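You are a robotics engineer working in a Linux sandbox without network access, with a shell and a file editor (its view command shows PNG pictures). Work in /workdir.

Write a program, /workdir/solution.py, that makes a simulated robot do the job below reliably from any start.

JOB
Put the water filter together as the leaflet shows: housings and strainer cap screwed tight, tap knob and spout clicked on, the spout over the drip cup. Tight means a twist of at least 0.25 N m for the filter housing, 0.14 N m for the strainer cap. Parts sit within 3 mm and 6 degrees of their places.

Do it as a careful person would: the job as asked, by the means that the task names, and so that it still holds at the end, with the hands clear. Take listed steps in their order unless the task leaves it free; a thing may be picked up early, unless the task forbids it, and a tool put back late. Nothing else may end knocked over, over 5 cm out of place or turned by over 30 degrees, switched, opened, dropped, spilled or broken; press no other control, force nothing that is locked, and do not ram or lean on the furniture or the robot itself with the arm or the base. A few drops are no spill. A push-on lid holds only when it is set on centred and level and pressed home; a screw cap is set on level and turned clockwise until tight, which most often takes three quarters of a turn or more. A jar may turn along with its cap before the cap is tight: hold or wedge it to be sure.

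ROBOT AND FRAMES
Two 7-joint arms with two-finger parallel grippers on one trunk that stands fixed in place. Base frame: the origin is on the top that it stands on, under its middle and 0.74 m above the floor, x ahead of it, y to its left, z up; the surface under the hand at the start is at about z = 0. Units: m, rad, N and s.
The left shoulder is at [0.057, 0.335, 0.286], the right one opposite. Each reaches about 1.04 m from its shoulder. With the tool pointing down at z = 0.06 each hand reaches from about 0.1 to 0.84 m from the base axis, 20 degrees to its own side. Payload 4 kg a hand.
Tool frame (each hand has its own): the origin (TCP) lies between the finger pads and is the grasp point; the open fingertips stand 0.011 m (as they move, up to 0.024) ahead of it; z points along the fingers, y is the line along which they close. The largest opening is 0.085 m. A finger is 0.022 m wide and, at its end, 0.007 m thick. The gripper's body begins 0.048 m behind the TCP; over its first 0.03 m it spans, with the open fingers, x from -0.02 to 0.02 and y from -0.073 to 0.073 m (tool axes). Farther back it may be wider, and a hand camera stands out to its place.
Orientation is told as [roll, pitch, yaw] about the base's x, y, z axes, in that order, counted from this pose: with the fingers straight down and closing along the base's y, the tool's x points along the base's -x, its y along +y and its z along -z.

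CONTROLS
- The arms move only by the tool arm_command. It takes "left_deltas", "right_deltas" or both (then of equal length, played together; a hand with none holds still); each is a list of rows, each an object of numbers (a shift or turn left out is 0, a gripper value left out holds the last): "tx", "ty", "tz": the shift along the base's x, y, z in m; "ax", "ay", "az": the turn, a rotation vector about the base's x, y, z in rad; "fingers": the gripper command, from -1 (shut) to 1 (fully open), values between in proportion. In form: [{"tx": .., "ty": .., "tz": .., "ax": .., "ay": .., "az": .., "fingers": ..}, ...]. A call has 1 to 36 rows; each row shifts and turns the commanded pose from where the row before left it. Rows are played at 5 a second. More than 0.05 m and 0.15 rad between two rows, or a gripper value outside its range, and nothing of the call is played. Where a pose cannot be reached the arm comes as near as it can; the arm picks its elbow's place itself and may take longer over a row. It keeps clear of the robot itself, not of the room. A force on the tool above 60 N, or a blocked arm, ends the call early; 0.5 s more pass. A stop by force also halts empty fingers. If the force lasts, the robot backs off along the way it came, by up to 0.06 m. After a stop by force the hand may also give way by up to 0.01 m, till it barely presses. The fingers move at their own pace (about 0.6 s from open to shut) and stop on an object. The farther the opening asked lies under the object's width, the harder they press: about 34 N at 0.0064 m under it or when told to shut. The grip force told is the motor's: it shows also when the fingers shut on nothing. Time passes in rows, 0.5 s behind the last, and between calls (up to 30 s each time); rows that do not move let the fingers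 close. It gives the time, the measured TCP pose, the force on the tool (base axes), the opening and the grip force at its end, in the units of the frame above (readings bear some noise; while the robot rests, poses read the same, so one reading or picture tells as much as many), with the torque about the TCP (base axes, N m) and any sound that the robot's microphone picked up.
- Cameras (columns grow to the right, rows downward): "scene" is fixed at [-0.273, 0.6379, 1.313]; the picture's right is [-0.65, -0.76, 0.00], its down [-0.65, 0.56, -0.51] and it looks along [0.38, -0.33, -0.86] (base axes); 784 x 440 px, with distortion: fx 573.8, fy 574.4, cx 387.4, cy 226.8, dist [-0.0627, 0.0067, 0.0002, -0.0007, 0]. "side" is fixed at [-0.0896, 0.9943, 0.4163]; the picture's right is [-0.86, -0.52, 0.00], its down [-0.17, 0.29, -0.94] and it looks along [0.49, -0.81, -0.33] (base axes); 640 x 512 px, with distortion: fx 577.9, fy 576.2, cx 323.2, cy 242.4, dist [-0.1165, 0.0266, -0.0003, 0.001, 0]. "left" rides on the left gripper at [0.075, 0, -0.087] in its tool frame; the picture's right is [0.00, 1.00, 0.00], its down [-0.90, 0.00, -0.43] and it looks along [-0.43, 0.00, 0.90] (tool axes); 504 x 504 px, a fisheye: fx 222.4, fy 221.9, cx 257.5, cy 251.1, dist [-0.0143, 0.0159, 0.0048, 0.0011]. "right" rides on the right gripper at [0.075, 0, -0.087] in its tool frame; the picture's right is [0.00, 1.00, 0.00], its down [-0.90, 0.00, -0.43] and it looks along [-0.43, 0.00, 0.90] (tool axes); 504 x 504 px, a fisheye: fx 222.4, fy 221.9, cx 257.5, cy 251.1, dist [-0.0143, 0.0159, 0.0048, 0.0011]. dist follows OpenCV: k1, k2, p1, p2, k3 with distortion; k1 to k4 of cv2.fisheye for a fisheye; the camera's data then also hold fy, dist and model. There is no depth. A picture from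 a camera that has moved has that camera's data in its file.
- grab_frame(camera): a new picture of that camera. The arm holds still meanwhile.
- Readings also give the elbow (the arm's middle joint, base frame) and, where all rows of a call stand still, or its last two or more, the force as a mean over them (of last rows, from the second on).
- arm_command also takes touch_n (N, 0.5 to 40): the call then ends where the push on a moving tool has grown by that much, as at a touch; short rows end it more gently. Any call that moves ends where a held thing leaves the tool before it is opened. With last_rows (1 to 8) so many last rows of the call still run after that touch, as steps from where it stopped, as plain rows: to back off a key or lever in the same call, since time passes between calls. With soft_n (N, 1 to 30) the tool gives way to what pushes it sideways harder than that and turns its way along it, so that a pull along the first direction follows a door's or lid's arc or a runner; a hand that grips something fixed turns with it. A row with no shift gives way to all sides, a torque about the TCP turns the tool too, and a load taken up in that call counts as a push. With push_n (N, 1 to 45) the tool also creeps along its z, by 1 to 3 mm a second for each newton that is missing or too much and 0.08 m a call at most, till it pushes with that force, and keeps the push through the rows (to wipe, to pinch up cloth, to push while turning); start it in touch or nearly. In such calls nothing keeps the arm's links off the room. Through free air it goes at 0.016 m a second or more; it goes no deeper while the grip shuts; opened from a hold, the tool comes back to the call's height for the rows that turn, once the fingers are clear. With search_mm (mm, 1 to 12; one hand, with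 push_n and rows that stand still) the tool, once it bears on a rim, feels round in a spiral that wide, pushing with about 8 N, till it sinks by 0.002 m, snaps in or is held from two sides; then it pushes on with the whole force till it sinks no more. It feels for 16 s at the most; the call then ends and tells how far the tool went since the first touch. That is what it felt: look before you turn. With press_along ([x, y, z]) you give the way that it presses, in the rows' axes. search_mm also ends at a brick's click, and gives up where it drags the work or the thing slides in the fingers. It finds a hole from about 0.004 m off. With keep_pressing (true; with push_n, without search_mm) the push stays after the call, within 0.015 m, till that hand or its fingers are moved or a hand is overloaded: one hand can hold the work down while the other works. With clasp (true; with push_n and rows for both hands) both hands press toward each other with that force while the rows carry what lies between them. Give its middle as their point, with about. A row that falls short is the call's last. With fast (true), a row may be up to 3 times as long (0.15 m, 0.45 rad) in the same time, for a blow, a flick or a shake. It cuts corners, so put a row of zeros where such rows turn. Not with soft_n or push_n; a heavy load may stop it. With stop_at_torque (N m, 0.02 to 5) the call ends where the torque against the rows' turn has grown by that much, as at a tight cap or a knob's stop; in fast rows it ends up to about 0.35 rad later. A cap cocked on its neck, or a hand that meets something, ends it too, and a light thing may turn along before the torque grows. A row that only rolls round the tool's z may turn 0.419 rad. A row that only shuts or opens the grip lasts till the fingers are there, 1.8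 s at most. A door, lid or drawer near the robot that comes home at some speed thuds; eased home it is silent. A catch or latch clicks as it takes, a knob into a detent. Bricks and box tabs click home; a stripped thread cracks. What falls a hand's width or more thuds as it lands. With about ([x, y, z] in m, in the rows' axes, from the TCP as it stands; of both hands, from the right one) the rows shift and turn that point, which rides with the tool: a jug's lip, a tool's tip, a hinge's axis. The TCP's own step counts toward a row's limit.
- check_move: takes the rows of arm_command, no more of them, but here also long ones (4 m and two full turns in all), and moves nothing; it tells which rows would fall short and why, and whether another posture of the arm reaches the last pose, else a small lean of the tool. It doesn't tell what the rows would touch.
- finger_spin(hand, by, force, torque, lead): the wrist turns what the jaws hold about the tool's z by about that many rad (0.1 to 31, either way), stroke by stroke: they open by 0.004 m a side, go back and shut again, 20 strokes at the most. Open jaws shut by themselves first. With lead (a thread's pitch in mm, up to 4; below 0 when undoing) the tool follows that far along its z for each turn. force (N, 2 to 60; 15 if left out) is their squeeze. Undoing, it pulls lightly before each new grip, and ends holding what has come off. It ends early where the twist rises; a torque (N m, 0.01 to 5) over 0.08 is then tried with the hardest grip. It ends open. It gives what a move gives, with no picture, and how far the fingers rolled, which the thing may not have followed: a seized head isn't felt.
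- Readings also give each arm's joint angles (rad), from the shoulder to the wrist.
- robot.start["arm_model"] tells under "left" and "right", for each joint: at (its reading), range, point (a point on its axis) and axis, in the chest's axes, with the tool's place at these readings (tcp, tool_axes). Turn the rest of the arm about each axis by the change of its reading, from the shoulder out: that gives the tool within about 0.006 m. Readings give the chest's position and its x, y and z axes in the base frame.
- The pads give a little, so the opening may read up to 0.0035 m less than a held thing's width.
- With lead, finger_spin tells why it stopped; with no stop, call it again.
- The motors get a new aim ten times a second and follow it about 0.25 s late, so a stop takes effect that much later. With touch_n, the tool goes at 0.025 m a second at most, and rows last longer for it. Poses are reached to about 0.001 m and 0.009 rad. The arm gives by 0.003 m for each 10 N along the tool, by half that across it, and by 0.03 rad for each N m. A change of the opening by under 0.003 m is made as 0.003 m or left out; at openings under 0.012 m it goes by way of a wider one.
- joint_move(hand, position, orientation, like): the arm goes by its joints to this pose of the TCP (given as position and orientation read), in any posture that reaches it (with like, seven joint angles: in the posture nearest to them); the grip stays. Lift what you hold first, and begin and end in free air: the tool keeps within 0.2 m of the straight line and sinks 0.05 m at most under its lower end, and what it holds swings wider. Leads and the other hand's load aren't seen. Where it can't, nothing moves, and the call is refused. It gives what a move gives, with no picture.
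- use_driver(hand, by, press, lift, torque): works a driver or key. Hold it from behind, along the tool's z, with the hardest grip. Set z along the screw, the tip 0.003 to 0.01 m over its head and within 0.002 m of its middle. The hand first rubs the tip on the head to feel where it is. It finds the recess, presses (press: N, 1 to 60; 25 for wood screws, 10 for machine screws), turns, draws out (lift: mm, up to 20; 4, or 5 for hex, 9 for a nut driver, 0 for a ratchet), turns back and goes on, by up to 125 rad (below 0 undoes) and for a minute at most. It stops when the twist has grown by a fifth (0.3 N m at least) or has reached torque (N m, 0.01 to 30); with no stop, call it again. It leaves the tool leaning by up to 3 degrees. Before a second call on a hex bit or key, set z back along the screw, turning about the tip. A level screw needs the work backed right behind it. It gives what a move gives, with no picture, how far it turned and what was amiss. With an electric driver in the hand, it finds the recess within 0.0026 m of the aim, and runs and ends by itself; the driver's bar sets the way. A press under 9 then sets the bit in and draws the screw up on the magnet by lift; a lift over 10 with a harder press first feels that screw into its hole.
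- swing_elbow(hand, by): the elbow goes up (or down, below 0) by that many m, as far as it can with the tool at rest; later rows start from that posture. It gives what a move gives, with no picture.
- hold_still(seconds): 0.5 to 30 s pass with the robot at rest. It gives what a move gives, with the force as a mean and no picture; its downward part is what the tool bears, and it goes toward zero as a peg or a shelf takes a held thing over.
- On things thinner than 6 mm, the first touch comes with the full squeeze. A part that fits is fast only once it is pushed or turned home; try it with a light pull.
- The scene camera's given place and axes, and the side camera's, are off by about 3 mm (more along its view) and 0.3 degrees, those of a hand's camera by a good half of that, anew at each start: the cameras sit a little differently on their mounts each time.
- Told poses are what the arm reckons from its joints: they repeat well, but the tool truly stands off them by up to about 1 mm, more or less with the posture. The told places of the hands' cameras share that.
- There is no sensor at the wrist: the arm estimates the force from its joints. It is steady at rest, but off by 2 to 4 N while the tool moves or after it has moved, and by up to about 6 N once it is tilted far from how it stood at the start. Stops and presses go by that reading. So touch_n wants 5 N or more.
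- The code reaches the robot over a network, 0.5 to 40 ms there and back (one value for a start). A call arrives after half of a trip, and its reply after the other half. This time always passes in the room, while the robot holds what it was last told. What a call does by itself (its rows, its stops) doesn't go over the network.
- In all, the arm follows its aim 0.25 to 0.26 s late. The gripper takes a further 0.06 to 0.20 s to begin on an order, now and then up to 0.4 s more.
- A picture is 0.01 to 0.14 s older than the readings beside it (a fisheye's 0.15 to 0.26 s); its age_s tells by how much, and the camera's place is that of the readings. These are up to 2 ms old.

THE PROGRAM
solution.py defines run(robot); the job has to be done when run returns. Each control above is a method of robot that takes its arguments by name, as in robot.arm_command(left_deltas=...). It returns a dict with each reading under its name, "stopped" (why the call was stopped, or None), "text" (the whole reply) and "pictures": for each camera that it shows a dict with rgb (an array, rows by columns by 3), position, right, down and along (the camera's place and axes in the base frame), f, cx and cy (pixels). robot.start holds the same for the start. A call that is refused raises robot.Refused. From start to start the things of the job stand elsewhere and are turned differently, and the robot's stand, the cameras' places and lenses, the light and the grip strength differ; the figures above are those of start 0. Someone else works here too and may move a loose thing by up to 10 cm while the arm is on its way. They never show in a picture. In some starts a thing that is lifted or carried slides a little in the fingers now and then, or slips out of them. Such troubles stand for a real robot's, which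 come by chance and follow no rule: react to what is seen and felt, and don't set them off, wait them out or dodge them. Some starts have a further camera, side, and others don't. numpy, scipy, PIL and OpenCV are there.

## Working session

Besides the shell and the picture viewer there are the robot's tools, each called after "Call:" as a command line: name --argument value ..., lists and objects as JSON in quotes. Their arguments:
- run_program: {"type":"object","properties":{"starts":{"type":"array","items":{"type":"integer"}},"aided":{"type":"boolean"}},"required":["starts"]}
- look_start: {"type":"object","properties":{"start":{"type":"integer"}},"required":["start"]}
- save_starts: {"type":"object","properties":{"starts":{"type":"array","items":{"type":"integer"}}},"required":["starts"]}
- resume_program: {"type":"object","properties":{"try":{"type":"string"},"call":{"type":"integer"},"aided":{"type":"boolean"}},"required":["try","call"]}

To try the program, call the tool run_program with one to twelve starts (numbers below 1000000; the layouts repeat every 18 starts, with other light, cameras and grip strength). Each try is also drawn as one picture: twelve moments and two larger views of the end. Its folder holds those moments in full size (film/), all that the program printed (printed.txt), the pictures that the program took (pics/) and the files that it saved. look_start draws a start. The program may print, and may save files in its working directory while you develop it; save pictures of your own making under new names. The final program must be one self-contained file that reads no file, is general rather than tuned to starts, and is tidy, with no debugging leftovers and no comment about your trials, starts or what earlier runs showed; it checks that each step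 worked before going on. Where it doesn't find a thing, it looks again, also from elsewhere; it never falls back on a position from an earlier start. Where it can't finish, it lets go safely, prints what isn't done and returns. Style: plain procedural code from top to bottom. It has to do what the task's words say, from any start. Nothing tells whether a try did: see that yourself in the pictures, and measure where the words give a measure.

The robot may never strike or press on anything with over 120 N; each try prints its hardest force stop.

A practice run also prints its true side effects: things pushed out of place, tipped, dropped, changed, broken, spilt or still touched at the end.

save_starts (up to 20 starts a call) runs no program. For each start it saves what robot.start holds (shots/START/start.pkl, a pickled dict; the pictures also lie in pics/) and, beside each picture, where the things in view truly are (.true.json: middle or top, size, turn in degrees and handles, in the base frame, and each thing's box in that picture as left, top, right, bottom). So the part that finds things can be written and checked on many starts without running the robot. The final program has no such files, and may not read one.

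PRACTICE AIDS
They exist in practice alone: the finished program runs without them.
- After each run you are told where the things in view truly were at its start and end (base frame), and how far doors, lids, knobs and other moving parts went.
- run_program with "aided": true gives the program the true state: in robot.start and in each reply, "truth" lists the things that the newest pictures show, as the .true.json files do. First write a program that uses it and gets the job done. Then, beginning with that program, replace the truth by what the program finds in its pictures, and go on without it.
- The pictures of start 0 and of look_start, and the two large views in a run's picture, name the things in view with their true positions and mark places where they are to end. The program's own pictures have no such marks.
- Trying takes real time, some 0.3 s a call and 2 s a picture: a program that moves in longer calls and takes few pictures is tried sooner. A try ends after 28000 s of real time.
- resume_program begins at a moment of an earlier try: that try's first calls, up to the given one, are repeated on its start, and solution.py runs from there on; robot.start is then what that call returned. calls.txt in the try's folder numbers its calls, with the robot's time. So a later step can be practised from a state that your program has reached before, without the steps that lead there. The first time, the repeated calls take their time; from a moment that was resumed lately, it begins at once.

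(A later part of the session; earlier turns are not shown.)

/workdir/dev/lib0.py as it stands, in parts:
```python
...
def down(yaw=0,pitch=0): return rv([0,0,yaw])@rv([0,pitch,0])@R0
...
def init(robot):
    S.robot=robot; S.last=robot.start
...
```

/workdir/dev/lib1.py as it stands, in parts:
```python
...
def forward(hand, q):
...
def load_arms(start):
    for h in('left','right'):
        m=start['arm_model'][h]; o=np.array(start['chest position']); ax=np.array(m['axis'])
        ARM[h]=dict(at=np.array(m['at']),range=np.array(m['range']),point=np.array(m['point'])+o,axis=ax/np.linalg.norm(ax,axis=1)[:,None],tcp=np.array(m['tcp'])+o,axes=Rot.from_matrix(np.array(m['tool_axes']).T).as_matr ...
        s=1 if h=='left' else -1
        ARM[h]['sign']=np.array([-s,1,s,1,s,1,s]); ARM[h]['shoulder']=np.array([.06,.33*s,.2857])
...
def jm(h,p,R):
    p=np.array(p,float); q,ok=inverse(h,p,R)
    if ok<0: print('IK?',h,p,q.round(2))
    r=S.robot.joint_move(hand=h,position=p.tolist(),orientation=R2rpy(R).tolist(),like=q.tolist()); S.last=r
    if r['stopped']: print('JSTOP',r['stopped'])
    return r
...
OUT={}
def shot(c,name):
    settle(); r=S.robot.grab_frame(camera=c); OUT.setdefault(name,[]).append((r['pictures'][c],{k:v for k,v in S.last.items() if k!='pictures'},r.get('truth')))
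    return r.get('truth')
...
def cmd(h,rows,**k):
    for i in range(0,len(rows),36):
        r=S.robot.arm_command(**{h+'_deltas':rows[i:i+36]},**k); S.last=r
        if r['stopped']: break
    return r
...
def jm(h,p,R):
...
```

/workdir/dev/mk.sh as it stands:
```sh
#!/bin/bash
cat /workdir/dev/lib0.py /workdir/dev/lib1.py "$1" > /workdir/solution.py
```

Call:
resume_program --try "010_start12" --call 151 --aided true

```text
start 12: the program ran to its end; ended at 518 s after 71 calls; force stops 0; side effects: none; picture: runs/011_start12/film.png
truly, at the start (base frame, m): water filter base middle [0.342, -0.14, 0.029], turned -90.0 degrees; sealing ring middle [0.25, 0.26, 0.015], turned -90.0 degrees; sediment cartridge middle [0.321, 0.172, 0.052], turned -88.0 degrees; sealing ring middle [0.25, 0.172, 0.015], turned -90.0 degrees; carbon cartridge middle [0.457, -0.299, 0.048], turned -178.0 degrees; sealing ring middle [0.214, -0.469, 0.015], turned -80.0 degrees; mineral cartridge middle [0.426, 0.112, 0.052], turned -31.0 degrees; mesh strainer middle [0.087, 0.104, 0.016], turned 129.0 degrees; drip cup middle [0.404, -0.435, 0.016], turned 22.0 degrees; filter housing middle [0.562, 0.169, 0.027], turned 74.0 degrees; filter housing middle [0.166, -0.057, 0.027], turned 143.0 degrees; filter housing middle [0.173, -0.298, 0.027], turned 81.0 degrees; strainer cap middle [0.115, 0.045, 0.015], turned -132.0 degrees; spout middle [0.385, -0.555, 0.071], turned -80.0 degrees; tap knob middle [0.353, -0.514, 0.015], turned 115.0 degrees; water filter leaflet middle [0.592, -0.14, 0.133], turned -90.0 degrees
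truly, at the end (base frame, m): water filter base middle [0.342, -0.14, 0.029], turned -90.0 degrees; sealing ring middle [0.377, -0.101, 0.039], turned 180.0 degrees; sediment cartridge middle [0.377, -0.019, 0.084], turned -157.0 degrees; sealing ring middle [0.375, -0.019, 0.039], turned -179.0 degrees; carbon cartridge middle [0.457, -0.299, 0.048], turned -178.0 degrees; sealing ring middle [0.214, -0.469, 0.015], turned -80.0 degrees; mineral cartridge middle [0.426, 0.112, 0.052], turned -31.0 degrees; mesh strainer middle [0.292, -0.02, 0.052], turned -142.0 degrees; drip cup middle [0.404, -0.435, 0.016], turned 22.0 degrees; filter housing middle [0.463, 0.607, 0.027], turned 106.0 degrees; filter housing middle [0.166, -0.057, 0.027], turned 143.0 degrees; filter housing middle [0.173, -0.298, 0.027], turned 81.0 degrees; strainer cap middle [0.292, -0.02, 0.06], turned -92.0 degrees; spout middle [0.385, -0.555, 0.071], turned -80.0 degrees; tap knob middle [0.353, -0.514, 0.015], turned 115.0 degrees; cartridge tray middle [0.342, 0.19, 0.006], turned -90.0 degrees
0.0508 0.0 {'fingers rolled': 4.992, 'strokes': 3} 
1.681 324.5 ([0.166, -0.057, 0.027], 143.0, 90)
spin p [0.3776, -0.0198, 0.1476] o [-0.005, -0.007, 1.443] F [-1.2, 0.8, 0.7] Tz -0.03 w 0.0508 0.0 {'fingers rolled': 4.992, 'strokes': 3} 
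0.595 356.8 ([0.166, -0.057, 0.027], 143.0, 90)
split 2
grip p [0.0871, 0.1043, 0.0457] o [0.0, -0.002, -1.569] F [1.9, -0.2, -0.4] Tz 0.05 w 0.0169 35.3  
([0.087, 0.103, 0.17], 129.0, 0)
set p [0.2916, -0.02, 0.0822] o [0.004, 0.0, -0.002] F [0.7, -0.9, 1.0] Tz 0.06 w 0.0169 36.0  stopped in row 10 (right hand): the force on the tool changed by as much as was asked; the commanded pose now 
([0.292, -0.02, 0.053], -141.0, 0)
([0.292, -0.02, 0.052], -142.0, 0)
grip p [0.115, 0.0449, 0.035] o [0.0, -0.005, -1.569] F [1.8, 0.0, -0.4] Tz 0.09 w 0.0356 35.7  
([0.115, 0.045, 0.18], -132.0, 0)
set p [0.2922, -0.02, 0.0842] o [0.002, -0.001, 0.597] F [0.6, -0.1, 0.3] Tz 0.01 w 0.0356 36.2  stopped in row 9 (right hand): the force on the tool changed by as much as was asked; the commanded pose now l
([0.292, -0.02, 0.064], -9.0, 0)
spin p [0.2922, -0.0205, 0.0837] o [0.0, 0.0, -0.801] F [1.9, -0.5, -0.6] Tz 0.09 w 0.0526 0.1 {'fingers rolled': 1.396, 'strokes': 2} 
spin p [0.291, -0.0191, 0.0835] o [-0.002, 0.002, -0.794] F [1.7, -0.8, -2.1] Tz -0.09 w 0.0536 0.1 {'fingers rolled': 1.396, 'strokes': 2} 
spin p [0.2917, -0.0197, 0.0828] o [0.003, -0.002, -0.803] F [1.0, -2.3, -0.9] Tz -0.04 w 0.0536 0.2 {'fingers rolled': 1.396, 'strokes': 2} 
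spin p [0.2916, -0.0199, 0.0821] o [-0.002, 0.0, -0.796] F [1.6, -0.4, -1.1] Tz 0.08 w 0.0518 0.0 {'fingers rolled': 1.396, 'strokes': 2} 
spin p [0.2918, -0.0202, 0.0816] o [0.002, -0.003, -0.806] F [1.1, -0.4, 0.3] Tz 0.01 w 0.0536 0.1 {'fingers rolled': 1.396, 'strokes': 2} 
spin p [0.2918, -0.0202, 0.0815] o [0.0, 0.0, -0.801] F [2.3, -1.0, -1.2] Tz 0.02 w 0.0536 0.1 {'fingers rolled': 1.396, 'strokes': 2} 
spin p [0.2917, -0.0198, 0.0807] o [-0.004, -0.002, -0.798] F [0.5, -0.5, 0.9] Tz 0.11 w 0.0518 0.0 {'fingers rolled': 1.396, 'strokes': 2} 
spin p [0.2922, -0.0204, 0.0796] o [0.003, 0.004, -0.798] F [0.5, 0.5, -0.4] Tz 0.13 w 0.0536 0.1 {'fingers rolled': 1.396, 'strokes': 2} 
spin p [0.2916, -0.0197, 0.0799] o [-0.005, 0.0, -0.798] F [0.2, -1.6, 0.2] Tz 0.06 w 0.0536 0.0 {'fingers rolled': 1.396, 'strokes': 2} 
spin p [0.2915, -0.0198, 0.0788] o [0.002, 0.0, -0.801] F [0.1, -2.1, -0.9] Tz 0.1 w 0.0526 0.1 {'fingers rolled': 1.396, 'strokes': 2} 
([0.292, -0.02, 0.06], -92.0, 0)
```

```bash
cd /workdir; cut -c1-250 runs/011_start12/printed.txt | head -6; sed -n '148,160p' runs/011_start12/calls.txt; ls runs/011_start12/film runs/011_start12/pics | tr '\n' ' '
```

```text
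-1.541
spin p [0.3752, -0.0201, 0.1485] o [-0.003, 0.0, -1.161] F [-1.0, 1.0, -0.1] Tz -0.04 w 0.0508 0.0 {'fingers rolled': 4.992, 'strokes': 2} 
2.772 291.8 ([0.166, -0.057, 0.027], 143.0, 90)
spin p [0.3761, -0.0206, 0.1477] o [0.002, -0.004, 0.138] F [-0.8, 0.1, -0.6] Tz 0.04 w 0.0508 0.0 {'fingers rolled': 4.992, 'strokes': 3} 
1.681 324.5 ([0.166, -0.057, 0.027], 143.0, 90)
spin p [0.3776, -0.0198, 0.1476] o [-0.005, -0.007, 1.443] F [-1.2, 0.8, 0.7] Tz -0.03 w 0.0508 0.0 {'fingers rolled': 4.992, 'strokes': 3} 
148 269.0 s finger_spin
149 270.0 s hold_still
150 270.0 s grab_frame
151 271.1 s arm_command
152 272.1 s hold_still
153 279.5 s joint_move
154 280.4 s arm_command
155 291.8 s finger_spin
156 292.8 s hold_still
157 292.8 s grab_frame
158 324.5 s finger_spin
159 325.5 s hold_still
160 325.5 s grab_frame
runs/011_start12/film: 00_134s.png 01_153s.png 02_164s.png 03_182s.png 04_206s.png 05_269s.png 06_292s.png 07_357s.png 08_400s.png 09_454s.png 10_484s.png 11_518s.png  runs/011_start12/pics: 193_left.json 193_left.png 197_left.json 197_left.png 201_left.json 201_left.png 210_right.json 210_right.png 216_right.json 216_right.png 221_right.json 221_right.png 225_right.json 225_right.png 234_right.json 234_right.png 239_right.json 239_right.png 265_right.json 265_right.png 
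```

View /workdir/runs/011_start12/film.png

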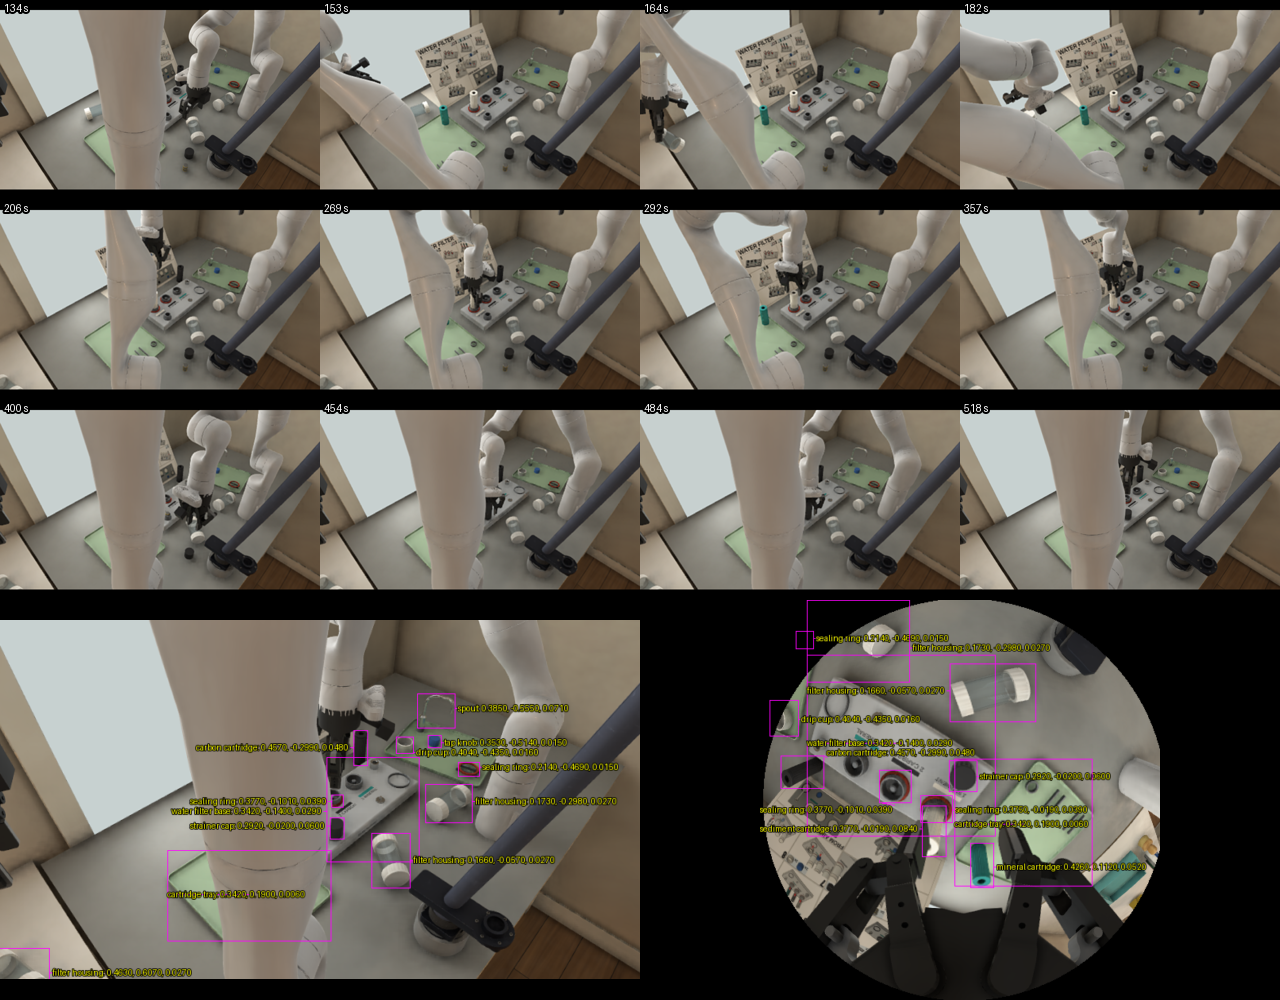

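```bash
cd /workdir
cat > dev/s1.py <<'E'
def main(robot):
    init(robot); load_arms(robot.start); t0=time.time()
    def jq(h,q):
        p,R,_=forward(h,q); jm(h,p,R)
    park=np.array([0,-.25,0,1.0,0,1.9,0])
    cmd('left',[dict(fingers=-1)]); cmd('right',[dict(fingers=-1)])
    jq('right',park)
    for h,s in(('left',1),('right',-1)):
        for x,y,z,d in[(.35,.15,.33,-1.57),(.24,.08,.33,-2.6),(.50,.10,.35,0),(.48,.38,.35,.3),(.33,.40,.33,1.57),(.16,.46,.42,2.9)]:
            jm(h,[x,s*y,z],down(np.pi+s*d)); shot(h,'survey')
        jq(h,park)
    print(round(t0%10000),round(time.time()-t0))
E
dev/mk.sh dev/s1.py
```

```text
(no output)
```

Call:
run_program --starts '[0,1,8,13,14,15]' --aided true

```text
start 0: the program ran to its end; ended at 86 s after 41 calls; force stops 0; side effects: none; picture: runs/012_start0/film.png
truly, at the start (base frame, m): water filter base middle [0.334, 0.061, 0.029], turned -79.0 degrees; sealing ring middle [0.25, 0.46, 0.015], turned -90.0 degrees; sediment cartridge middle [0.382, 0.346, 0.052], turned -55.0 degrees; sealing ring middle [0.25, 0.372, 0.015], turned -90.0 degrees; carbon cartridge middle [0.413, -0.25, 0.052], turned 2.0 degrees; sealing ring middle [0.228, -0.208, 0.015], turned -85.0 degrees; mineral cartridge middle [0.4, 0.455, 0.052], turned -56.0 degrees; mesh strainer middle [0.392, 0.526, 0.016], turned -93.0 degrees; drip cup middle [0.55, -0.222, 0.012], turned 90.0 degrees; filter housing middle [0.586, 0.382, 0.027], turned -34.0 degrees; filter housing middle [0.138, 0.477, 0.027], turned -111.0 degrees; filter housing middle [0.383, -0.453, 0.027], turned -33.0 degrees; strainer cap middle [0.179, 0.16, 0.015], turned 72.0 degrees; spout middle [0.389, -0.31, 0.071], turned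 -85.0 degrees; tap knob middle [0.366, -0.262, 0.015], turned 9.0 degrees; water filter leaflet middle [0.603, 0.064, 0.133], turned -89.0 degrees
truly, at the end (base frame, m): water filter base middle [0.334, 0.061, 0.029], turned -79.0 degrees; sealing ring middle [0.25, 0.46, 0.015], turned -90.0 degrees; sediment cartridge middle [0.382, 0.346, 0.052], turned -55.0 degrees; sealing ring middle [0.25, 0.372, 0.015], turned -90.0 degrees; carbon cartridge middle [0.413, -0.25, 0.052], turned 2.0 degrees; sealing ring middle [0.228, -0.208, 0.015], turned -85.0 degrees; mineral cartridge middle [0.4, 0.455, 0.052], turned -56.0 degrees; mesh strainer middle [0.392, 0.526, 0.016], turned -93.0 degrees; drip cup middle [0.55, -0.222, 0.012], turned 90.0 degrees; filter housing middle [0.586, 0.382, 0.027], turned -34.0 degrees; filter housing middle [0.138, 0.477, 0.027], turned -111.0 degrees; filter housing middle [0.383, -0.453, 0.027], turned -33.0 degrees; strainer cap middle [0.179, 0.16, 0.015], turned 72.0 degrees; spout middle [0.389, -0.31, 0.071], turned -85.0 degrees; tap knob middle [0.366, -0.262, 0.015], turned 9.0 degrees
2362 117

start 1: the program ran to its end; ended at 86 s after 41 calls; force stops 0; side effects: none; picture: runs/012_start1/film.png
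truly, at the start (base frame, m): water filter base middle [0.35, 0.067, 0.029], turned -92.0 degrees; sealing ring middle [0.248, 0.452, 0.015], turned -93.0 degrees; sediment cartridge middle [0.312, 0.388, 0.052], turned 48.0 degrees; sealing ring middle [0.243, 0.364, 0.015], turned -93.0 degrees; carbon cartridge middle [0.285, -0.382, 0.052], turned 104.0 degrees; sealing ring middle [0.256, -0.239, 0.015], turned -89.0 degrees; mineral cartridge middle [0.19, 0.547, 0.048], turned 38.0 degrees; mesh strainer middle [0.173, 0.455, 0.008], turned -114.0 degrees; drip cup middle [0.176, -0.005, 0.012], turned -17.0 degrees; filter housing middle [0.295, 0.579, 0.027], turned 141.0 degrees; filter housing middle [0.58, 0.353, 0.027], turned 75.0 degrees; filter housing middle [0.153, -0.177, 0.027], turned -89.0 degrees; strainer cap middle [0.176, 0.138, 0.015], turned -67.0 degrees; spout middle [0.411, -0.351, 0.071], turned -89.0 degrees; tap knob middle [0.328, -0.282, 0.015], turned 17.0 degrees; water filter leaflet middle [0.592, 0.06, 0.133], turned -90.0 degrees
truly, at the end (base frame, m): water filter base middle [0.35, 0.067, 0.029], turned -92.0 degrees; sealing ring middle [0.248, 0.452, 0.015], turned -93.0 degrees; sediment cartridge middle [0.312, 0.388, 0.052], turned 48.0 degrees; sealing ring middle [0.243, 0.364, 0.015], turned -93.0 degrees; carbon cartridge middle [0.285, -0.382, 0.052], turned 104.0 degrees; sealing ring middle [0.256, -0.239, 0.015], turned -89.0 degrees; mineral cartridge middle [0.19, 0.547, 0.048], turned 38.0 degrees; mesh strainer middle [0.173, 0.455, 0.008], turned -114.0 degrees; drip cup middle [0.176, -0.005, 0.012], turned -17.0 degrees; filter housing middle [0.295, 0.579, 0.027], turned 141.0 degrees; filter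 housing middle [0.58, 0.353, 0.027], turned 75.0 degrees; filter housing middle [0.153, -0.177, 0.027], turned -89.0 degrees; strainer cap middle [0.176, 0.138, 0.015], turned -67.0 degrees; spout middle [0.411, -0.351, 0.071], turned -89.0 degrees; tap knob middle [0.328, -0.282, 0.015], turned 17.0 degrees
2326 122

start 8: the program ran to its end; ended at 87 s after 41 calls; force stops 0; side effects: none; picture: runs/012_start8/film.png
truly, at the start (base frame, m): water filter base middle [0.352, -0.013, 0.029], turned -91.0 degrees; sealing ring middle [0.25, 0.36, 0.015], turned -90.0 degrees; sediment cartridge middle [0.348, 0.297, 0.052], turned -104.0 degrees; sealing ring middle [0.25, 0.272, 0.015], turned -90.0 degrees; carbon cartridge middle [0.548, -0.328, 0.048], turned -166.0 degrees; sealing ring middle [0.25, -0.315, 0.015], turned -90.0 degrees; mineral cartridge middle [0.602, 0.31, 0.048], turned 40.0 degrees; mesh strainer middle [0.297, 0.201, 0.02], turned 171.0 degrees; drip cup middle [0.149, -0.263, 0.012], turned 48.0 degrees; filter housing middle [0.424, 0.292, 0.031], turned -178.0 degrees; filter housing middle [0.397, 0.433, 0.027], turned 0.0 degrees; filter housing middle [0.409, -0.394, 0.031], turned -88.0 degrees; strainer cap middle [0.2, -0.11, 0.015], turned 86.0 degrees; spout middle [0.403, -0.43, 0.071], turned -90.0 degrees; tap knob middle [0.342, -0.332, 0.015], turned -74.0 degrees; water filter leaflet middle [0.6, -0.04, 0.133], turned -89.0 degrees
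truly, at the end (base frame, m): water filter base middle [0.352, -0.013, 0.029], turned -91.0 degrees; sealing ring middle [0.25, 0.36, 0.015], turned -90.0 degrees; sediment cartridge middle [0.348, 0.297, 0.052], turned -104.0 degrees; sealing ring middle [0.25, 0.272, 0.015], turned -90.0 degrees; carbon cartridge middle [0.548, -0.328, 0.048], turned -166.0 degrees; sealing ring middle [0.25, -0.315, 0.015], turned -90.0 degrees; mineral cartridge middle [0.602, 0.31, 0.048], turned 40.0 degrees; mesh strainer middle [0.297, 0.201, 0.02], turned 171.0 degrees; drip cup middle [0.149, -0.263, 0.012], turned 48.0 degrees; filter housing middle [0.424, 0.292, 0.031], turned -178.0 degrees; filter housing middle [0.397, 0.433, 0.027], turned 0.0 degrees; filter housing middle [0.409, -0.394, 0.031], turned -88.0 degrees; strainer cap middle [0.2, -0.11, 0.015], turned 86.0 degrees; spout middle [0.403, -0.43, 0.071], turned -90.0 degrees; tap knob middle [0.342, -0.332, 0.015], turned -74.0 degrees
2328 121

start 13: the program ran to its end; ended at 81 s after 41 calls; force stops 0; side effects: none; picture: runs/012_start13/film.png
truly, at the start (base frame, m): water filter base middle [0.342, -0.174, 0.029], turned -91.0 degrees; sealing ring middle [0.22, 0.201, 0.015], turned -92.0 degrees; sediment cartridge middle [0.294, 0.094, 0.052], turned 7.0 degrees; sealing ring middle [0.218, 0.113, 0.015], turned -92.0 degrees; carbon cartridge middle [0.226, -0.584, 0.052], turned -151.0 degrees; sealing ring middle [0.25, -0.465, 0.015], turned -90.0 degrees; mineral cartridge middle [0.411, 0.145, 0.052], turned -172.0 degrees; mesh strainer middle [0.249, 0.035, 0.02], turned 19.0 degrees; drip cup middle [0.598, -0.448, 0.012], turned 55.0 degrees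; filter housing middle [0.451, 0.291, 0.027], turned -11.0 degrees; filter housing middle [0.139, -0.115, 0.027], turned -4.0 degrees; filter housing middle [0.388, -0.687, 0.027], turned 164.0 degrees; strainer cap middle [0.516, 0.143, 0.015], turned 35.0 degrees; spout middle [0.403, -0.58, 0.071], turned -90.0 degrees; tap knob middle [0.285, -0.521, 0.015], turned 1.0 degrees; water filter leaflet middle [0.606, -0.186, 0.133], turned -90.0 degrees
truly, at the end (base frame, m): water filter base middle [0.342, -0.174, 0.029], turned -91.0 degrees; sealing ring middle [0.22, 0.201, 0.015], turned -92.0 degrees; sediment cartridge middle [0.294, 0.094, 0.052], turned 7.0 degrees; sealing ring middle [0.218, 0.113, 0.015], turned -92.0 degrees; carbon cartridge middle [0.226, -0.584, 0.052], turned -151.0 degrees; sealing ring middle [0.25, -0.465, 0.015], turned -90.0 degrees; mineral cartridge middle [0.411, 0.145, 0.052], turned -172.0 degrees; mesh strainer middle [0.249, 0.035, 0.02], turned 19.0 degrees; drip cup middle [0.598, -0.448, 0.012], turned 55.0 degrees; filter housing middle [0.451, 0.291, 0.027], turned -11.0 degrees; filter housing middle [0.139, -0.115, 0.027], turned -4.0 degrees; filter housing middle [0.388, -0.687, 0.027], turned 164.0 degrees; strainer cap middle [0.516, 0.143, 0.015], turned 35.0 degrees; spout middle [0.403, -0.58, 0.071], turned -90.0 degrees; tap knob middle [0.285, -0.521, 0.015], turned 1.0 degrees
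2328 119

start 14: the program ran to its end; ended at 82 s after 41 calls; force stops 0; side effects: none; picture: runs/012_start14/film.png
truly, at the start (base frame, m): water filter base middle [0.268, -0.213, 0.029], turned 74.0 degrees; sealing ring middle [0.193, 0.196, 0.015], turned -98.0 degrees; sediment cartridge middle [0.274, 0.109, 0.052], turned -98.0 degrees; sealing ring middle [0.181, 0.109, 0.015], turned -98.0 degrees; carbon cartridge middle [0.078, -0.439, 0.048], turned -49.0 degrees; sealing ring middle [0.23, -0.497, 0.015], turned -93.0 degrees; mineral cartridge middle [0.325, 0.342, 0.048], turned 110.0 degrees; mesh strainer middle [0.236, 0.023, 0.02], turned -131.0 degrees; drip cup middle [0.268, -0.62, 0.016], turned -118.0 degrees; filter housing middle [0.534, 0.135, 0.027], turned 60.0 degrees; filter housing middle [0.366, 0.116, 0.031], turned -129.0 degrees; filter housing middle [0.382, -0.558, 0.031], turned -168.0 degrees; strainer cap middle [0.372, 0.012, 0.019], turned -143.0 degrees; spout middle [0.375, -0.621, 0.071], turned -93.0 degrees; tap knob middle [0.328, -0.539, 0.015], turned -27.0 degrees; water filter leaflet middle [0.548, -0.21, 0.133], turned -88.0 degrees
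truly, at the end (base frame, m): water filter base middle [0.268, -0.213, 0.029], turned 74.0 degrees; sealing ring middle [0.193, 0.196, 0.015], turned -98.0 degrees; sediment cartridge middle [0.274, 0.109, 0.052], turned -98.0 degrees; sealing ring middle [0.181, 0.109, 0.015], turned -98.0 degrees; carbon cartridge middle [0.078, -0.439, 0.048], turned -49.0 degrees; sealing ring middle [0.23, -0.497, 0.015], turned -93.0 degrees; mineral cartridge middle [0.325, 0.342, 0.048], turned 110.0 degrees; mesh strainer middle [0.236, 0.023, 0.02], turned -131.0 degrees; drip cup middle [0.268, -0.62, 0.016], turned -118.0 degrees; filter housing middle [0.534, 0.135, 0.027], turned 60.0 degrees; filter housing middle [0.366, 0.116, 0.031], turned -129.0 degrees; filter housing middle [0.382, -0.558, 0.031], turned -168.0 degrees; strainer cap middle [0.372, 0.012, 0.019], turned -143.0 degrees; spout middle [0.375, -0.621, 0.071], turned -93.0 degrees; tap knob middle [0.328, -0.539, 0.015], turned -27.0 degrees
2363 107

start 15: the program ran to its end; ended at 81 s after 42 calls; force stops 0; side effects: none; picture: runs/012_start15/film.png
truly, at the start (base frame, m): water filter base middle [0.302, -0.152, 0.029], turned -56.0 degrees; sealing ring middle [0.25, 0.26, 0.015], turned -90.0 degrees; sediment cartridge middle [0.342, 0.184, 0.052], turned -90.0 degrees; sealing ring middle [0.25, 0.172, 0.015], turned -90.0 degrees; carbon cartridge middle [0.541, -0.389, 0.048], turned -47.0 degrees; sealing ring middle [0.25, -0.415, 0.015], turned -90.0 degrees; mineral cartridge middle [0.525, 0.216, 0.048], turned 50.0 degrees; mesh strainer middle [0.526, 0.124, 0.016], turned -124.0 degrees; drip cup middle [0.132, -0.453, 0.012], turned -137.0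 degrees; filter housing middle [0.341, 0.226, 0.03], turned -82.0 degrees; filter housing middle [0.451, 0.125, 0.057], turned 16.0 degrees; filter housing middle [0.432, -0.41, 0.057], turned -90.0 degrees; strainer cap middle [0.063, 0.071, 0.015], turned 144.0 degrees; spout middle [0.403, -0.53, 0.071], turned -90.0 degrees; tap knob middle [0.313, -0.477, 0.015], turned 167.0 degrees; water filter leaflet middle [0.6, -0.126, 0.133], turned -90.0 degrees
truly, at the end (base frame, m): water filter base middle [0.302, -0.152, 0.029], turned -56.0 degrees; sealing ring middle [0.25, 0.26, 0.015], turned -90.0 degrees; sediment cartridge middle [0.342, 0.184, 0.052], turned -90.0 degrees; sealing ring middle [0.25, 0.172, 0.015], turned -90.0 degrees; carbon cartridge middle [0.541, -0.389, 0.048], turned -47.0 degrees; sealing ring middle [0.25, -0.415, 0.015], turned -90.0 degrees; mineral cartridge middle [0.525, 0.216, 0.048], turned 50.0 degrees; mesh strainer middle [0.526, 0.124, 0.016], turned -124.0 degrees; drip cup middle [0.132, -0.453, 0.012], turned -137.0 degrees; filter housing middle [0.341, 0.226, 0.03], turned -82.0 degrees; filter housing middle [0.451, 0.125, 0.057], turned 16.0 degrees; filter housing middle [0.432, -0.41, 0.057], turned -90.0 degrees; strainer cap middle [0.063, 0.071, 0.015], turned 144.0 degrees; spout middle [0.403, -0.53, 0.071], turned -90.0 degrees; tap knob middle [0.313, -0.477, 0.015], turned 167.0 degrees
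split 2
2326 123
```

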